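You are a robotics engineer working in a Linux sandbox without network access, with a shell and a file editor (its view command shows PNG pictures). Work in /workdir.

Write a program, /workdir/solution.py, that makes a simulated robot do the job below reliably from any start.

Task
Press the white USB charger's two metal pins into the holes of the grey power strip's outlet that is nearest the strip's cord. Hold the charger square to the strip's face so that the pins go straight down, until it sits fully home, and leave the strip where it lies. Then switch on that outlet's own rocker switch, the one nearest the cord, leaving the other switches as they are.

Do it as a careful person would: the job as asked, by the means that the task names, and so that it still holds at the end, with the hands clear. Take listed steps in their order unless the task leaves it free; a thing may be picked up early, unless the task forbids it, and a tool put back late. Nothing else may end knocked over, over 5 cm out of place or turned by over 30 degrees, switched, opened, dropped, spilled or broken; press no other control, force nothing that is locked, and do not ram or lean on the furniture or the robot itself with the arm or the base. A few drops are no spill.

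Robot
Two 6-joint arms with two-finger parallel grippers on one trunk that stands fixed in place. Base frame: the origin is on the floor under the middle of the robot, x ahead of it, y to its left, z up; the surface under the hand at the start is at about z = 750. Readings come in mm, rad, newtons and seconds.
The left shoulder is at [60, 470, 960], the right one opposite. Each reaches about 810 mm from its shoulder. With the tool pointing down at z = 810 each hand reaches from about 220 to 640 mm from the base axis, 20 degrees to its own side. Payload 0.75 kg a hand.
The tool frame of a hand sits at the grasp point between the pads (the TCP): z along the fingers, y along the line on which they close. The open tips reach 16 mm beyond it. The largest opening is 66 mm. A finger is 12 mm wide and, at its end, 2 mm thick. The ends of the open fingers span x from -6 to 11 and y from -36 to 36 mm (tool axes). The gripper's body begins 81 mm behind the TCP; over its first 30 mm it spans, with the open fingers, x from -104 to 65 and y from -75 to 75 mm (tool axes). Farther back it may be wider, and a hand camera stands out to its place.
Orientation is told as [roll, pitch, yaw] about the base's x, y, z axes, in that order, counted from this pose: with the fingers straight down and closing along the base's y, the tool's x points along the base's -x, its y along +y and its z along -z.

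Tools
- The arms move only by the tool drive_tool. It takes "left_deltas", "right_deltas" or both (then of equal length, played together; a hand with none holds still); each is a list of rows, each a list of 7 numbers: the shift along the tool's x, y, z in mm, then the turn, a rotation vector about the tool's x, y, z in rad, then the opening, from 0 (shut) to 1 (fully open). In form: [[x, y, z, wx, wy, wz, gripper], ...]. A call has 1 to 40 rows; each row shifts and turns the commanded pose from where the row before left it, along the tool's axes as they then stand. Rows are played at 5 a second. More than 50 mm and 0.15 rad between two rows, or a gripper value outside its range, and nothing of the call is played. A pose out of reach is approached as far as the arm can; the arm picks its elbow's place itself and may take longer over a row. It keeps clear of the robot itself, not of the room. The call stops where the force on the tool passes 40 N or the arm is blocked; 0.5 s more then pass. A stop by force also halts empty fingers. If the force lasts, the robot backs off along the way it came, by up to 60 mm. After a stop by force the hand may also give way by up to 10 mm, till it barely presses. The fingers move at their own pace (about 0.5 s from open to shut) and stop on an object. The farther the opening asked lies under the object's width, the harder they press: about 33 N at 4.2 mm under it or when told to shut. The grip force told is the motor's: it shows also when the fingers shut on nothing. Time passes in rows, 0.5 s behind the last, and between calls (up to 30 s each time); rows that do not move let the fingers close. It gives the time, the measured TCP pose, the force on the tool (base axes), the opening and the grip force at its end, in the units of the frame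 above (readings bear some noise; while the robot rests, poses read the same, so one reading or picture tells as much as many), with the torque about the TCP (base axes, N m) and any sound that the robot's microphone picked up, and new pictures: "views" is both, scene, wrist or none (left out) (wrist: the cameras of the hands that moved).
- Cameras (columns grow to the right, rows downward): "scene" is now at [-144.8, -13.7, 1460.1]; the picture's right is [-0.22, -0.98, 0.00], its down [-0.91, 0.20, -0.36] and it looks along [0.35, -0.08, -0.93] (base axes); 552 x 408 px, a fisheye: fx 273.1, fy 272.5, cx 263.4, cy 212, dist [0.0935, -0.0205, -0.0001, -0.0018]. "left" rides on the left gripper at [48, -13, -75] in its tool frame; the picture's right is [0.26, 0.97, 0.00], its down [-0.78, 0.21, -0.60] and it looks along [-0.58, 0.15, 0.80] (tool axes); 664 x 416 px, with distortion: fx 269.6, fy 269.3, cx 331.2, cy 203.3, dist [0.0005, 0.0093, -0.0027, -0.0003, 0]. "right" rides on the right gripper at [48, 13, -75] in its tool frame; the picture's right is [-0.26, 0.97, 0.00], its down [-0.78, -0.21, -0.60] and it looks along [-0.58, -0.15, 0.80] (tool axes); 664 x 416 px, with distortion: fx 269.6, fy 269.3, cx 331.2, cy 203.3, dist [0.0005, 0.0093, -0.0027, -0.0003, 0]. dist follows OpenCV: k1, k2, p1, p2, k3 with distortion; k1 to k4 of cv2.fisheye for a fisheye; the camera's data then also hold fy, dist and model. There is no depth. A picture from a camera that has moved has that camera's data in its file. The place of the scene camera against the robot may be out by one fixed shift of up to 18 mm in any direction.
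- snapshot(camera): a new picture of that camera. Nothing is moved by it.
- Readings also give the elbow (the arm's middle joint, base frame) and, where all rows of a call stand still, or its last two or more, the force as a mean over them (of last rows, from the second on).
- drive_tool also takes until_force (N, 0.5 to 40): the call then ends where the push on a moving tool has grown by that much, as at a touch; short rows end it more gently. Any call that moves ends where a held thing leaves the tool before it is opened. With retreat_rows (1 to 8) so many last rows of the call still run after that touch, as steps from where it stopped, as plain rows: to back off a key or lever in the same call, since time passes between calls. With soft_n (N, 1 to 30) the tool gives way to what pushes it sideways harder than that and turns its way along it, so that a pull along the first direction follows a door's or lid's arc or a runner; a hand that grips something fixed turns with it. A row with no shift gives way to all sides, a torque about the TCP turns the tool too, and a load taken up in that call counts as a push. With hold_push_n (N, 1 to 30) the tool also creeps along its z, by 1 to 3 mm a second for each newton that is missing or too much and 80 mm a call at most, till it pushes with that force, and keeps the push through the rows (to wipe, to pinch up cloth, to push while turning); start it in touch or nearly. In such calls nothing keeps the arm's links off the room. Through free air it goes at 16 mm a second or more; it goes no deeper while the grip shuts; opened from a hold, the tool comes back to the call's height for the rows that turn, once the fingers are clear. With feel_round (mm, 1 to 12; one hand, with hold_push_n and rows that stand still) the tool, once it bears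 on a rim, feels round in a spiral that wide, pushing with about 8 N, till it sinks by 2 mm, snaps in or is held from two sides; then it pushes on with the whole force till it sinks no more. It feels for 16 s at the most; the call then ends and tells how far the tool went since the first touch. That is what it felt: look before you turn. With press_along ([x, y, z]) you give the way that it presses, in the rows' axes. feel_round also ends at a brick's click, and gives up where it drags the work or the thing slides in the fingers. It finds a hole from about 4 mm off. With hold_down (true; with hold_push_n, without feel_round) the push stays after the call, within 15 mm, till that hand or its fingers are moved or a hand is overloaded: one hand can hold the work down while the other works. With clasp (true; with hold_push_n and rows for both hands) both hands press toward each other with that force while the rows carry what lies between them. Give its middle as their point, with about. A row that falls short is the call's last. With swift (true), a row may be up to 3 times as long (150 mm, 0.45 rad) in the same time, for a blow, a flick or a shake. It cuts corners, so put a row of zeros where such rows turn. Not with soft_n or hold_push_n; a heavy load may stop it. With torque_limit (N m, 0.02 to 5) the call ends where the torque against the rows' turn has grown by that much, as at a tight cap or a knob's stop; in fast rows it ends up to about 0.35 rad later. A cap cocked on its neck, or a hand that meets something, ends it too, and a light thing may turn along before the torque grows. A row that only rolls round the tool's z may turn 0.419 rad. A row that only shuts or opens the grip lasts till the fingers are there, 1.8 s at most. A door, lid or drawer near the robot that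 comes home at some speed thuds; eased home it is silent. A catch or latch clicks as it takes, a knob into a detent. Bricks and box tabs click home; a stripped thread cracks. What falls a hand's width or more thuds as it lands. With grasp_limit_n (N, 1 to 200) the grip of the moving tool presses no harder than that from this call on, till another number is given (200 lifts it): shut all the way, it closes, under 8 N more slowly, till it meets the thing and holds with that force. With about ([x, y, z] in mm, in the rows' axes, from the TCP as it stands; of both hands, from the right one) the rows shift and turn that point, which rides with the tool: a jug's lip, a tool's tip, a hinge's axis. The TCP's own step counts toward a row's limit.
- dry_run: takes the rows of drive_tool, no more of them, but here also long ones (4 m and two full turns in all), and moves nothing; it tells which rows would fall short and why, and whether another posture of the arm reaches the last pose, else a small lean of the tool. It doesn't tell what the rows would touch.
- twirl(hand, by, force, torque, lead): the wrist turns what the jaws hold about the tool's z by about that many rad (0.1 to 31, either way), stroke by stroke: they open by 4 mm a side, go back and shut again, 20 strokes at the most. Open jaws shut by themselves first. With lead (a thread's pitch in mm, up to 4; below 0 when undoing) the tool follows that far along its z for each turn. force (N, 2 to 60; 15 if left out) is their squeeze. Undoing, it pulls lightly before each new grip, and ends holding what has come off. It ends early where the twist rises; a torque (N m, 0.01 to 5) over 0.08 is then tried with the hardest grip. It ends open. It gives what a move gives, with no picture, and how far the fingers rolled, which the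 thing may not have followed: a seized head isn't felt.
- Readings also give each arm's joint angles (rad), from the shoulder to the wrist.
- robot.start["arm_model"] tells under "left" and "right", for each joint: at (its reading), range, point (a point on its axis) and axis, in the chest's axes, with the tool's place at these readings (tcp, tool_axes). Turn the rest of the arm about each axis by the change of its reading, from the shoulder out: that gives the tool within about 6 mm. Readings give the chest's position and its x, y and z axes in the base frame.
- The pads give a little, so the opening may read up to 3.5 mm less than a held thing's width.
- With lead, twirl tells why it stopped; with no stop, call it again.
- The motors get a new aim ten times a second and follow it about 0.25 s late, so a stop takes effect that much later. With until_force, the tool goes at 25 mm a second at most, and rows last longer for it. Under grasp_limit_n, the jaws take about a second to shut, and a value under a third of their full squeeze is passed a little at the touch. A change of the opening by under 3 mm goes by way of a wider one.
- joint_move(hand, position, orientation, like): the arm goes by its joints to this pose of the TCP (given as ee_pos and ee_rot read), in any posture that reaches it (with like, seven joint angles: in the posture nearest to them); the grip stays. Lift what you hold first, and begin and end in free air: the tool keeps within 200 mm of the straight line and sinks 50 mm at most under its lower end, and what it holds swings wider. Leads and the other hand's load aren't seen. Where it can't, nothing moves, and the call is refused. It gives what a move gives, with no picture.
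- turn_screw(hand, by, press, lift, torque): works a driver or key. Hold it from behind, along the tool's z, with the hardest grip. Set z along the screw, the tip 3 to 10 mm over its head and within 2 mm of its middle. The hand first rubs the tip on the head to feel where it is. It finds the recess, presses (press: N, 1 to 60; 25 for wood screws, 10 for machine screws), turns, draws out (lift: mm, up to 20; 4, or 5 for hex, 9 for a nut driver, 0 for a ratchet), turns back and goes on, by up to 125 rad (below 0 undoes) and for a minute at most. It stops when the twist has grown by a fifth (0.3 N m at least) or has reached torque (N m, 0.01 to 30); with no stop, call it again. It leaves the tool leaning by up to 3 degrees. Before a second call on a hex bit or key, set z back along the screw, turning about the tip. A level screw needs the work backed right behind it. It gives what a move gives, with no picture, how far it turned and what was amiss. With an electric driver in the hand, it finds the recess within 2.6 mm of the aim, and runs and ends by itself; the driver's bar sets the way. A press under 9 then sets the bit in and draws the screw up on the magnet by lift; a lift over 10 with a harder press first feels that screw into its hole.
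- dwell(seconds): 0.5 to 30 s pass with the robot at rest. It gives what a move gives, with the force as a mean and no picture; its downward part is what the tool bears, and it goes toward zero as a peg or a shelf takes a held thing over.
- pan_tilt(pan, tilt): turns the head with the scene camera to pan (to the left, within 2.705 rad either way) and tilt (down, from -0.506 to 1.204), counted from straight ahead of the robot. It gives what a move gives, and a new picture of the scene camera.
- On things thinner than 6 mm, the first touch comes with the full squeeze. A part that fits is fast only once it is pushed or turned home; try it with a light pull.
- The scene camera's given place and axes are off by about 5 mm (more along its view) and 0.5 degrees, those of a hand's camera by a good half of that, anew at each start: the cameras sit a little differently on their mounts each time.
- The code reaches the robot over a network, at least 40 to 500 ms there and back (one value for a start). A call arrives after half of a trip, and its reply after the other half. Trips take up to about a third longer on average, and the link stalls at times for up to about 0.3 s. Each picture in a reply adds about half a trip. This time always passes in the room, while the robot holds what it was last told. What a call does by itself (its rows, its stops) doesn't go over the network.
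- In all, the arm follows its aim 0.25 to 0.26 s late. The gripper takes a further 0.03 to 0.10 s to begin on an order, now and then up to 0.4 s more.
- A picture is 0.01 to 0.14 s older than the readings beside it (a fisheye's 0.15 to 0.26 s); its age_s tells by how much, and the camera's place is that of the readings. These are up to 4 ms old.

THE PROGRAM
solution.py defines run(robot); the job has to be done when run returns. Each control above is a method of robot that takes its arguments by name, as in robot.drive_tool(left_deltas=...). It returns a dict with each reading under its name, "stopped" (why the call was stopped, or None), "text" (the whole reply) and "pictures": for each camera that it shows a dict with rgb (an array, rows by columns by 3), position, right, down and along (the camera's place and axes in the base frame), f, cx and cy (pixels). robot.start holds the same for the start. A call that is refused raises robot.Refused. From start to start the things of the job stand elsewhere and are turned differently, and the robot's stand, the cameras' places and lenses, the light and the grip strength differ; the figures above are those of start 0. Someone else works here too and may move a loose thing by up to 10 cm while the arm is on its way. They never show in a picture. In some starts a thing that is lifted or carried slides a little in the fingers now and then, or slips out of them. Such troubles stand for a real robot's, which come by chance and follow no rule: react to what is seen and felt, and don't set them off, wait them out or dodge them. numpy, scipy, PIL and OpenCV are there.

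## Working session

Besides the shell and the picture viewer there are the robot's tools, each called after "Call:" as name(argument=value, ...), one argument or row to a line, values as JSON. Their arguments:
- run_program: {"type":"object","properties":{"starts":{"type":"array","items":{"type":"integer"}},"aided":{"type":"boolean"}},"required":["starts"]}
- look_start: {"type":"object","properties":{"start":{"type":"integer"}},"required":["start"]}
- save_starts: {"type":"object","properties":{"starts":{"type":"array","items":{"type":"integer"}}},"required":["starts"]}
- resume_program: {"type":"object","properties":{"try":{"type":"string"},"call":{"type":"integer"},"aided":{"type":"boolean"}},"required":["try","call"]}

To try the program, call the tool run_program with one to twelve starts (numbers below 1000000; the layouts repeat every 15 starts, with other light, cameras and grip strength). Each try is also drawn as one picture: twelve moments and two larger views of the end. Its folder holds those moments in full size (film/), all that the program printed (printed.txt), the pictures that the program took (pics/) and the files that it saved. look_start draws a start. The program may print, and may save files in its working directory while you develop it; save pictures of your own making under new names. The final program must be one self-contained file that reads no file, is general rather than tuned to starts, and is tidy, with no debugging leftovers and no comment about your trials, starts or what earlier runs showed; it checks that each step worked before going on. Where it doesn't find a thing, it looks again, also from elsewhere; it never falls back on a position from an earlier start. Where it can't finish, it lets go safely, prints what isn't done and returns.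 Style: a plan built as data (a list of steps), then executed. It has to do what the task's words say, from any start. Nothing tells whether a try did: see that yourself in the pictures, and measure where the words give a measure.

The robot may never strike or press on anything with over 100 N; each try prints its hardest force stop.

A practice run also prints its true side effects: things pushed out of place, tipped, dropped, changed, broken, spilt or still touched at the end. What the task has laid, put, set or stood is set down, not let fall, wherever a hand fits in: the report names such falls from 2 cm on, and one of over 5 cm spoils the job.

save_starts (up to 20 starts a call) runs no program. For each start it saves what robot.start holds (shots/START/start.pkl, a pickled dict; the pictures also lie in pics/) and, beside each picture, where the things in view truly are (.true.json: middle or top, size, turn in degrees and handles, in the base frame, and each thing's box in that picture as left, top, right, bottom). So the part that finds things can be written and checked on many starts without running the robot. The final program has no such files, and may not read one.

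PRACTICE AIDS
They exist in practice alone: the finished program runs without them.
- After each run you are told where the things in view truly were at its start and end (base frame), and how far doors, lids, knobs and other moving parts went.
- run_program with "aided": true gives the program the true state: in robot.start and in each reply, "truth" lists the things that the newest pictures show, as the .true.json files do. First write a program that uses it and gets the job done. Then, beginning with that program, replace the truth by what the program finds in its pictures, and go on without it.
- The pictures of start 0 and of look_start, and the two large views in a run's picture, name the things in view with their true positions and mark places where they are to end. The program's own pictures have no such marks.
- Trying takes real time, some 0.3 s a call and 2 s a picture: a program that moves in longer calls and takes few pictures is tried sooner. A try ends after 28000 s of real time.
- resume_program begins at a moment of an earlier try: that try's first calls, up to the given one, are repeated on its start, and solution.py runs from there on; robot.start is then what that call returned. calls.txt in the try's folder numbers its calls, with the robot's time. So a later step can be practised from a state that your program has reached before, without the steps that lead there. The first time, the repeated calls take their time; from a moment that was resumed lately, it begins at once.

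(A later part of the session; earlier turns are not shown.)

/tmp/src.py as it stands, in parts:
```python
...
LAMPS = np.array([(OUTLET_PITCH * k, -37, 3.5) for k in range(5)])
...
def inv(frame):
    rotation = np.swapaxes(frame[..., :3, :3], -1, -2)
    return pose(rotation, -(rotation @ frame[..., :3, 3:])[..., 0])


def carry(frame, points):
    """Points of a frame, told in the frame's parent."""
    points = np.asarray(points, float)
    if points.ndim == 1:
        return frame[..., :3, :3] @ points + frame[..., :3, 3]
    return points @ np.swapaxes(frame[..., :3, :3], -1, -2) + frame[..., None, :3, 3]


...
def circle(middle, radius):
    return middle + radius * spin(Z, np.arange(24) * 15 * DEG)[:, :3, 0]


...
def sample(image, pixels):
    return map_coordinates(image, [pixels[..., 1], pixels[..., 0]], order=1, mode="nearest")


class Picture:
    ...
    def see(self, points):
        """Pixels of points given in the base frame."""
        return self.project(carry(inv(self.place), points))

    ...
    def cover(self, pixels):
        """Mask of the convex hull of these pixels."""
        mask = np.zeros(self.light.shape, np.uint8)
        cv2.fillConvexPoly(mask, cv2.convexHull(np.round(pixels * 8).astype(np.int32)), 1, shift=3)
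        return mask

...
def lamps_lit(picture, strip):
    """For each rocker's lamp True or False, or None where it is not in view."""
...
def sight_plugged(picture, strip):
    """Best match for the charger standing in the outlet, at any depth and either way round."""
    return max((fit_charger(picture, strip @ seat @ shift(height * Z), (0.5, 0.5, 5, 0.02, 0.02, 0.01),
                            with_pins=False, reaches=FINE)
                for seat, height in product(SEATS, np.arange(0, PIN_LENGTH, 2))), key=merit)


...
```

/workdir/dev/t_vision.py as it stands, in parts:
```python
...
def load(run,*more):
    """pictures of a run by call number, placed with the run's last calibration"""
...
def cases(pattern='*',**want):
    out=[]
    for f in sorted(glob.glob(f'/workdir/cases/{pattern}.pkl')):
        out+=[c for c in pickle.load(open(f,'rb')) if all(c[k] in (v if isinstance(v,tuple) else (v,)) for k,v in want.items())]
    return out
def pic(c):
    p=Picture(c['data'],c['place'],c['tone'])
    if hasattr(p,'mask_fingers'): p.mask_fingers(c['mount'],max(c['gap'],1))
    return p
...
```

```bash
cd /workdir; python3 - <<'E'
import pickle,glob,numpy as np
np.set_printoptions(precision=2,suppress=True,linewidth=200)
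L=pickle.load(open('/workdir/runs/012_start19/log.pkl','rb'))
for n,name,kw,r in L:
    if 105<=n<=111 or 204<=n<=213:
        print(n,name,{k:(len(v) if isinstance(v,list) else v) for k,v in kw.items()},np.delete(r['left_joint angles'],2),r['stopped'],[l[:260] for l in r['text'].split('\n') if 'reach' in l or 'short' in l])
E
grep -n "^\[10[4-9]\]\|^\[20[3-9]\]\|^\[21[0-3]\]" runs/012_start19/debug.txt | cut -c1-200; grep "way" runs/012_start2[0357]/debug.txt | grep " -0\.[0-9]* *[-0-9.]* *\]$" | cut -c1-160
```

```text
105 drive_tool {'right_deltas': 3} [ 0.07 -0.38  2.05  0.06  1.45  0.09] None []
106 drive_tool {'right_deltas': 2} [ 0.07 -0.38  2.05  0.06  1.45  0.09] None []
107 drive_tool {'left_deltas': 1} [ 0.07 -0.38  2.05  0.06  1.45  0.09] None []
108 drive_tool {'left_deltas': 3} [ 0.06 -0.38  2.05  0.07  1.45  0.08] None []
109 drive_tool {'left_deltas': 40} [ 0.82  0.6   1.62 -1.47  0.02 -1.11] None []
110 drive_tool {'left_deltas': 14} [ 1.04  0.7   1.49 -2.29 -0.42 -1.11] None []
111 drive_tool {'left_deltas': 2} [ 1.04  0.7   1.49 -2.29 -0.42 -1.11] None []
204 drive_tool {'left_deltas': 5} [ 1.    0.8   1.61 -1.18 -0.47 -2.27] None []
205 drive_tool {'left_deltas': 2} [ 1.    0.81  1.61 -1.19 -0.47 -2.27] None []
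206 drive_tool {'left_deltas': 3} [ 1.    0.82  1.6  -1.17 -0.48 -2.26] None []
207 drive_tool {'left_deltas': 3} [ 1.    0.82  1.59 -1.17 -0.48 -2.25] None []
208 drive_tool {'left_deltas': 3} [ 1.    0.82  1.6  -1.16 -0.47 -2.27] None []
209 drive_tool {'left_deltas': 3} [ 1.    0.82  1.6  -1.17 -0.47 -2.27] None []
210 drive_tool {'left_deltas': 10} [ 1.01  0.72  1.64 -1.37 -0.45 -2.06] None []
211 drive_tool {'left_deltas': 5} [ 1.01  0.7   1.62 -1.38 -0.45 -2.05] None []
212 drive_tool {'left_deltas': 40} [ 0.79  0.51  1.73 -0.94 -0.   -1.64] None ["left hand out of reach, approached as far as the arm can: row 14 (row 14: the arm can't take that pose from this posture; short by 12.0 mm and 0.07 rad)"]
213 drive_tool {'left_deltas': 14} [ 0.67  0.31  1.57 -0.49  0.62 -1.19] None []
104:[105]      travel right [ 0.34  0.07 -2.28]
105:[108]      way left None spare 21.59 to [ 1.05  0.7   1.5  -2.26 -0.41 -1.13]
215:[203] grip 30.70 0.94 0.80 [-0.05  0.09  0.04  0.21  0.11 -0.12]
216:[204]      glide left [ 0.48 -0.78  5.09] 0.90 dq [  1.44 -10.52   5.48  16.88   2.45 -23.9 ] lag [ -4.42  13.72 -13.32  -8.88  -6.15  16.47]
217:[205]      glide left [-0.81  0.02  0.44] 1.40 dq [  1.93  -2.4    2.46   1.64   2.5  -24.85] lag [ -1.16  16.12 -15.78 -14.81  -2.18  19.72]
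218:[206]      glide left [ 3.32 -0.69  7.36] 1.10 dq [ -4.6  -12.44   1.54   3.36  -2.27  12.42] lag [  0.18  28.56 -17.32 -12.24  -3.88  14.78]
219:[207]      glide left [ 3.37 -0.98  7.16] 1.06 dq [ -5.37 -10.83  -1.78  -6.55  -3.92  22.17] lag [ 8.59 39.39 -1.59 -4.47  0.66  9.02]
220:[208]      glide left [ 3.12 -1.28  6.73] 0.73 dq [ -2.46 -11.12  -1.98  -4.24   3.76  14.57] lag [11.23 51.6   9.49 -8.   -1.88  1.9 ]
221:[210]      glide left [ -9.35   5.72 -18.59] 2.04 dq [  9.42  19.36  21.41  12.45   2.2  -19.16] lag [ -2.74 -21.   -11.42 -28.97  -4.08  34.91]
222:[211]      glide left [-3.27 -2.16 -0.27] 0.88 dq [  6.66   2.25  -1.89   7.03   0.08 -17.33] lag [ -4.55 -23.25 -17.8  -17.12  -3.35  22.33]
223:[211]      way left None spare 19.33 to [ 0.06 -0.4   2.05  0.06  1.45  0.09]
224:[213] TROUBLE the left arm fell short: out of reach
225:[213] == find the strip
226:[213]      way left None spare 149.26 to [ 0.06 -0.4   2.05  0.06  1.45  0.09]
runs/012_start20/debug.txt:[10]      way left None spare 53.04 to [ 0.87  0.49  1.16 -0.16  1.43 -0.15]
runs/012_start20/debug.txt:[28]      way right 0 spare 25.78 to [ 1.05  0.37  1.69 -0.44  0.41 -0.63]
runs/012_start20/debug.txt:[119]      way left 0 spare 18.36 to [ 0.79  0.39  2.12 -1.16 -0.43  0.81]
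runs/012_start23/debug.txt:[10]      way left None spare 53.77 to [ 0.9   0.2   1.59 -0.16  1.29 -0.1 ]
runs/012_start23/debug.txt:[16]      way left 0 spare 32.11 to [ 0.19  0.81  1.01  0.66  1.84 -0.96]
runs/012_start23/debug.txt:[34]      way right None spare 26.17 to [ 1.16  0.74  0.83 -0.16  1.2  -0.53]
runs/012_start23/debug.txt:[99]      way left 0 spare 18.50 to [ 0.92  0.28  2.35 -0.39 -0.37  0.24]
runs/012_start25/debug.txt:[10]      way left None spare 58.66 to [ 0.97  0.34  1.39 -0.05  1.32 -0.07]
runs/012_start25/debug.txt:[12]      way left None spare 48.47 to [ 1.02 -0.17  2.42 -0.71  0.24 -0.37]
runs/012_start25/debug.txt:[28]      way right None spare 36.34 to [ 1.07  0.37  1.44 -0.04  0.96 -0.31]
runs/012_start25/debug.txt:[92]      way left 25 spare 21.61 to [ 0.91  0.45  2.18 -0.76 -0.58  0.41]
runs/012_start25/debug.txt:[148]      way left None spare 41.41 to [ 1.07  0.39  1.34 -0.23  1.37 -0.59]
runs/012_start25/debug.txt:[158]      way right None spare 38.47 to [ 1.02  0.34  1.47  0.01  0.98 -0.34]
runs/012_start25/debug.txt:[160]      way right None spare 20.63 to [ 1.2   0.14  2.11 -1.14  0.39 -0.1 ]
runs/012_start25/debug.txt:[188]      way left None spare 40.91 to [ 1.07  0.39  1.33 -0.23  1.38 -0.6 ]
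runs/012_start25/debug.txt:[198]      way right None spare 38.55 to [ 1.02  0.35  1.46  0.01  0.98 -0.33]
runs/012_start25/debug.txt:[200]      way right None spare 36.59 to [ 1.12  0.64  0.9  -0.16  1.45 -0.91]
runs/012_start25/debug.txt:[228]      way right None spare 31.69 to [ 1.2   0.42  1.36 -0.29  1.11 -0.04]
runs/012_start25/debug.txt:[245]      way left None spare 83.01 to [ 0.8   0.1   1.83  0.19  0.92 -0.36]
runs/012_start25/debug.txt:[247]      way left None spare 79.35 to [ 0.99 -0.11  2.36 -0.6   0.28 -0.48]
runs/012_start25/debug.txt:[292]      way right None spare 31.51 to [ 1.19  0.42  1.37 -0.29  1.1  -0.04]
runs/012_start25/debug.txt:[309]      way left None spare 80.99 to [ 0.81  0.11  1.82  0.19  0.92 -0.35]
runs/012_start25/debug.txt:[311]      way left None spare 82.31 to [ 0.99 -0.11  2.36 -0.61  0.29 -0.47]
runs/012_start25/debug.txt:[340]      way left None spare 41.78 to [ 1.07  0.39  1.33 -0.23  1.38 -0.59]
runs/012_start25/debug.txt:[350]      way right None spare 38.46 to [ 1.02  0.35  1.46  0.01  0.98 -0.34]
runs/012_start25/debug.txt:[352]      way right None spare 21.16 to [ 1.2   0.14  2.11 -1.13  0.38 -0.11]
runs/012_start25/debug.txt:[380]      way left None spare 42.01 to [ 1.07  0.39  1.33 -0.23  1.38 -0.59]
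runs/012_start25/debug.txt:[390]      way right None spare 38.22 to [ 1.02  0.35  1.46  0.01  0.98 -0.33]
runs/012_start25/debug.txt:[392]      way right None spare 19.90 to [ 1.2   0.14  2.11 -1.13  0.38 -0.11]
runs/012_start27/debug.txt:[10]      way left None spare 48.37 to [ 0.94  0.41  1.31 -0.24  1.38 -0.39]
runs/012_start27/debug.txt:[27]      way right None spare 52.10 to [ 0.93  0.4   1.6   0.25  0.53 -0.32]
runs/012_start27/debug.txt:[29]      way right None spare 29.00 to [ 1.33  0.53  1.49 -0.91  0.82 -0.13]
runs/012_start27/debug.txt:[31]      way right 0 spare 27.53 to [ 1.15  0.76  0.78 -0.27  1.29 -0.18]
runs/012_start27/debug.txt:[53]      way right None spare 60.34 to [ 0.6   0.12  2.01 -0.08  0.86 -0.06]
runs/012_start27/debug.txt:[107]      way left 0 spare 18.04 to [ 0.55  0.46  2.15 -1.52 -0.89  0.67]
```

```bash
cd /workdir; cat > dev/t21.py <<'E'
exec(open('/workdir/dev/t_vision.py').read())
for c in cases(sys.argv[1] if len(sys.argv)>1 else '*',fn='sight_plugged',caller='inspect'):
    p=pic(c);S=c['args'][0];m=sight_plugged(p,S);eye=inv(S)[:3,3]
    tr=[x['centre'][2] for x in c['truth'] if x['name']=='USB charger']
    print(c['run'],c['call'],round(m.body,2),(inv(S)@m.pose)[:3,3],'old',(inv(S)@c['result'][0])[2,3].round(2),tr,'eye',eye.round(),lamps_lit(p,p.place@S))
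E
python3 dev/t21.py; for r in 20 24 29; do grep "press\|tips\|== " runs/012_start$r/debug.txt | sed -n '/== set the pins/,/== see that/p' | cut -c1-130| head -24; done
```

```text
011_start0 122 0.85 [ 0.51  0.12 -0.76] old -0.39 [797.0] eye [  21. -146.  149.] [False, True, False, True, True]
011_start0 156 0.98 [ 0.3  -0.17 -0.41] old -0.27 [797.0] eye [ -55. -171.  208.] [True, True, False, True, True]
011_start3 134 0.94 [ 0.17 -0.3  -0.25] old -0.23 [797.0] eye [ -23. -156.  176.] [False, True, False, True, True]
011_start3 157 0.94 [ 0.33 -0.24 -0.43] old -0.35 [796.0] eye [ -22. -157.  172.] [True, True, False, True, True]
011_start7 157 1.0 [-0.26 -0.26 -0.44] old -0.18 [797.0] eye [-102. -122.  202.] [False, True, False, True, True]
011_start7 187 1.0 [-0.28 -0.33 -0.22] old -0.13 [797.0] eye [-102. -121.  204.] [True, True, False, True, True]
012_start19 310 0.94 [ 0.48 -0.53 -0.31] old -0.31 [796.0] eye [ -50. -137.  177.] [False, True, False, True, True]
012_start19 327 0.96 [ 0.38 -0.42 -0.29] old -0.6 [796.0] eye [ -46. -131.  236.] [True, True, False, True, True]
012_start20 155 0.95 [ 0.18 -0.23 -1.  ] old -0.73 [797.0] eye [ -62. -114.  247.] [False, True, False, True, True]
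012_start20 183 0.9 [ 0.17 -0.35 -0.53] old -0.47 [797.0] eye [ -60. -114.  247.] [True, True, False, True, True]
012_start21 125 1.0 [-0.01  0.06 -0.44] old -0.43 [796.0] eye [  68. -145.  204.] [False, True, False, True, True]
012_start21 144 1.0 [ 0.23 -0.14 -0.14] old -0.19 [796.0] eye [  70. -148.  155.] [True, True, False, True, True]
012_start23 153 0.88 [ 0.17 -0.36 -0.21] old -0.03 [796.0] eye [-108. -112.  206.] [False, True, False, True, True]
012_start23 173 0.86 [ 0.31 -0.48 -0.33] old -0.2 [796.0] eye [-110. -112.  210.] [True, True, False, True, False]
012_start24 122 0.96 [-0.47 -0.32  0.61] old -0.76 [797.0] eye [-85. -74. 238.] [False, True, False, True, True]
012_start24 150 0.96 [-0.48 -0.52  1.66] old -0.79 [797.0] eye [-87. -75. 238.] [True, True, False, True, True]
012_start25 415 0.94 [ 0.32 -0.31 -0.35] old -0.41 [797.0] eye [-81. -84. 239.] [False, True, False, True, True]
012_start25 442 1.0 [-0.01 -0.4   0.21] old 0.23 [797.0] eye [-76. -87. 243.] [True, True, False, True, True]
012_start27 147 0.98 [ 0.2  -0.28  0.33] old 0.05 [796.0] eye [ -81. -143.  208.] [False, True, False, True, True]
012_start27 168 0.96 [ 0.39 -0.29 -0.38] old -0.34 [796.0] eye [ -83. -147.  207.] [True, True, False, True, True]
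012_start28 104 0.91 [ 0.17 -0.05  2.33] old 3.78 [800.0] eye [  47. -208.  205.] [False, True, False, True, True]
012_start28 129 0.96 [ 0.06 -0.02 -0.37] old -0.37 [796.0] eye [ -73. -155.  205.] [False, True, False, True, True]
012_start28 154 0.94 [ 0.13  0.01 -0.33] old 0.49 [796.0] eye [  52. -210.  205.] [True, True, False, True, True]
012_start29 140 1.0 [0.18 0.   0.91] old 0.7 [796.0] eye [ 148. -120.  153.] [False, True, False, True, True]
012_start29 142 1.0 [0.28 0.27 1.09] old 0.96 [796.0] eye [175. -81. 208.] [False, True, False, True, True]
012_start29 212 1.0 [0.88 0.67 0.38] old -0.25 [796.0] eye [ 149. -122.  155.] [False, True, False, True, True]
012_start29 214 0.97 [0.49 0.69 0.64] old -0.1 [796.0] eye [178. -83. 210.] [False, True, False, True, True]
012_start29 233 0.96 [0.53 0.74 0.23] old 1.0 [796.0] eye [179. -83. 210.] [True, True, False, True, True]
[130] == set the pins into the holes
[131]      press 0.00 [ 1.74  0.23 14.13] [-6.3, 10.7, 5.0] []
[132]      press 0.00 [ 0.64 -0.88 12.86] [-1.9, -1.7, 5.9] []
[133]      press 0.00 [ 0.19 -0.67 11.73] [1.4, -2.4, 7.0] []
[134]      press 0.00 [ 0.72 -0.94 11.09] [-7.7, 8.0, 9.7] []
[135]      press 1.50 [ 0.86 -0.96 10.37] [-3.1, 0.9, 9.6] []
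[136]      press 3.00 [ 0.64 -0.2   8.06] [-5.0, 2.0, 9.4] []
[137]      press 3.00 [ 0.93 -0.44  7.05] [-7.9, 7.4, 13.7] []
[138]      press 3.00 [ 0.99 -0.94  6.78] [1.8, -3.1, 12.4] []
[139]      press 6.00 [ 1.22 -0.89  6.2 ] [-7.5, 6.1, 15.5] []
[140]    tips [ 0.73 -1.1  -8.14] [-0.18 -0.38  1.26]
[140] == press the charger in
[141]      press 6 [ 1.14 -1.03  5.5 ] [-9.4, 5.9, 18.8] []
[142]      press 9 [ 1.14 -1.44  4.39] [-3.8, 1.3, 18.2] []
[143]      press 9 [ 0.86 -1.11  4.12] [-5.9, -0.3, 20.8] []
[144]      press 12 [ 0.59 -0.02  1.19] [1.6, -4.3, 22.1] []
[145]      press 12 [0.4  0.19 1.01] [-6.6, -0.4, 25.6] []
[146]      press 14 [0.58 0.04 0.78] [-2.7, 1.1, 27.0] []
[147]    tips [  0.39  -0.68 -12.64] [1.14 0.34 0.23]
[150] == see that it sits fully home
[97] == set the pins into the holes
[98]      press 0.00 [-0.16  0.57 15.24] [-3.5, 5.8, 6.2] []
[99]      press 0.00 [-0.57  0.21 12.63] [-4.7, 5.0, 8.2] []
[100]      press 0.00 [ 0.13 -0.09 11.01] [-7.6, 8.8, 9.6] []
[101]      press 0.00 [ 0.16 -0.33 10.9 ] [-9.8, 8.3, 9.9] []
[102]      press 1.50 [ 0.27 -0.42 10.12] [-1.1, 3.8, 9.9] []
[103]      press 3.00 [ 0.28 -0.24  7.83] [-2.8, 1.2, 10.7] []
[104]      press 3.00 [ 0.47 -0.14  7.01] [-3.4, 3.4, 14.7] []
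[105]      press 3.00 [ 0.63 -0.54  6.67] [-2.8, 3.2, 14.7] []
[106]      press 6.00 [ 0.44 -0.55  5.68] [2.5, -1.8, 15.7] []
[107]      press 6.00 [ 0.48 -0.5   5.59] [-2.7, 0.9, 20.2] []
[108]    tips [ 0.15 -1.41 -8.47] [-0.71 -1.26 -0.35]
[108] == press the charger in
[109]      press 6 [ 0.24 -1.31  5.23] [-4.8, 1.7, 14.9] []
[110]      press 9 [ 0.1  -0.22  3.77] [6.4, -11.0, 15.6] []
[111]      press 9 [ 0.06 -0.1   2.07] [0.0, -0.5, 19.4] []
[112]      press 9 [0.12 0.06 1.87] [-4.1, 0.5, 21.4] []
[113]      press 12 [0.05 0.6  1.27] [4.3, -5.7, 25.9] []
[114]      press 14 [0.02 1.09 0.88] [-3.4, -2.0, 28.1] []
[115]    tips [  0.18  -0.87 -13.03] [-0.24  0.01  0.45]
[118] == see that it sits fully home
[115] == set the pins into the holes
[116]      press 0.00 [-0.94 -0.04 14.08] [-1.9, -4.3, 3.5] []
[117]      press 0.00 [-0.26  0.17 12.3 ] [-2.8, -2.9, 5.3] []
[118]      press 0.00 [ 0.16  0.36 10.92] [1.6, 1.2, 4.5] []
[119]      press 0.00 [-0.2  -0.45  7.33] [-11.2, -15.8, 4.2] []
[120]      press 0.00 [0.38 0.98 4.34] [2.7, 2.0, 3.9] []
[121]      press 0.00 [-0.21 -0.33  1.68] [-10.3, -12.3, 3.9] []
[122]      press 0.00 [-0.23 -0.34  1.19] [-9.4, -13.2, 5.2] []
[123]      press 1.50 [-0.36 -0.3   1.18] [-5.9, -7.6, 6.7] []
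[124]      press 3.00 [-0.41 -0.13  1.09] [2.3, 1.2, 8.8] []
[125]      press 6.00 [-0.48 -0.15  1.01] [-2.3, -2.6, 13.1] []
[126]    tips [  0.43   0.21 -12.95] [-0.11  0.33 -0.58]
[126] == press the charger in
[127]      press 6 [-0.26 -0.56  1.05] [-6.3, -9.1, 15.3] []
[128]      press 9 [-0.34 -0.48  0.95] [-6.5, -12.6, 20.8] []
[129]      press 12 [-0.34 -0.48  0.75] [2.9, 0.4, 25.2] []
[130]      press 14 [-0.35 -0.27  0.45] [1.1, -2.5, 27.7] []
[131]    tips [  0.27  -0.49 -13.13] [ 0.05  0.29 -1.12]
[134] == see that it sits fully home
[209] == set the pins into the holes
[209] == press the charger in
[209] == see that it sits fully home
```

```bash
cd /workdir; cat > dev/t22.py <<'E'
exec(open('/workdir/dev/t_vision.py').read())
for c in cases(sys.argv[1] if len(sys.argv)>1 else '*',fn='lamps_lit'):
    p=pic(c);S=c['args'][0];v=[]
    for lamp in LAMPS:
        px=p.see(carry(S,circle(lamp,4.5)));m=p.cover(px)>0
        ring=np.median(sample(p.light,p.see(carry(S,circle(lamp,7)))))
        v.append((int(p.light[m].max()) if m.any() else 0,int(ring)))
    print(c['run'],c['call'],v)
E
python3 dev/t22.py
```

```text
011_start0 122 [(98, 69), (251, 113), (137, 117), (250, 114), (249, 111)]
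011_start0 156 [(224, 63), (228, 98), (112, 104), (228, 100), (225, 92)]
011_start3 134 [(111, 85), (234, 101), (124, 108), (234, 103), (237, 107)]
011_start3 157 [(233, 82), (236, 101), (124, 108), (237, 102), (241, 108)]
011_start7 157 [(141, 86), (254, 115), (126, 113), (252, 103), (251, 107)]
011_start7 187 [(244, 78), (246, 108), (122, 112), (245, 99), (244, 102)]
012_start19 310 [(135, 102), (237, 112), (130, 122), (234, 109), (228, 108)]
012_start19 327 [(233, 93), (233, 102), (133, 124), (234, 117), (231, 113)]
012_start20 155 [(125, 82), (256, 105), (128, 113), (257, 104), (257, 110)]
012_start20 183 [(228, 72), (232, 91), (110, 97), (235, 92), (236, 95)]
012_start21 125 [(100, 84), (236, 97), (120, 107), (239, 95), (232, 71)]
012_start21 144 [(230, 80), (234, 96), (122, 110), (235, 89), (232, 74)]
012_start23 153 [(123, 82), (252, 102), (115, 109), (244, 95), (235, 91)]
012_start23 173 [(223, 74), (225, 90), (102, 94), (214, 81), (203, 80)]
012_start24 122 [(117, 79), (251, 101), (124, 108), (251, 99), (250, 98)]
012_start24 150 [(215, 69), (218, 81), (101, 91), (215, 83), (216, 85)]
012_start25 415 [(98, 67), (224, 82), (103, 96), (224, 87), (221, 86)]
012_start25 442 [(247, 77), (251, 94), (119, 108), (251, 99), (250, 98)]
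012_start27 147 [(101, 79), (228, 86), (99, 92), (229, 85), (227, 85)]
012_start27 168 [(229, 76), (231, 85), (101, 92), (230, 85), (229, 86)]
012_start28 104 [(112, 92), (234, 104), (120, 114), (236, 111), (236, 110)]
012_start28 129 [(128, 105), (258, 114), (123, 113), (253, 105), (248, 107)]
012_start28 154 [(227, 84), (229, 103), (117, 110), (229, 107), (229, 107)]
012_start29 140 [(149, 122), (258, 149), (159, 147), (258, 144), (258, 137)]
012_start29 142 [(154, 122), (258, 149), (162, 146), (258, 106), (258, 123)]
012_start29 212 [(156, 123), (258, 153), (162, 147), (258, 149), (258, 141)]
012_start29 214 [(149, 117), (258, 145), (155, 139), (258, 106), (258, 123)]
012_start29 233 [(258, 135), (258, 154), (167, 149), (258, 110), (258, 130)]
```

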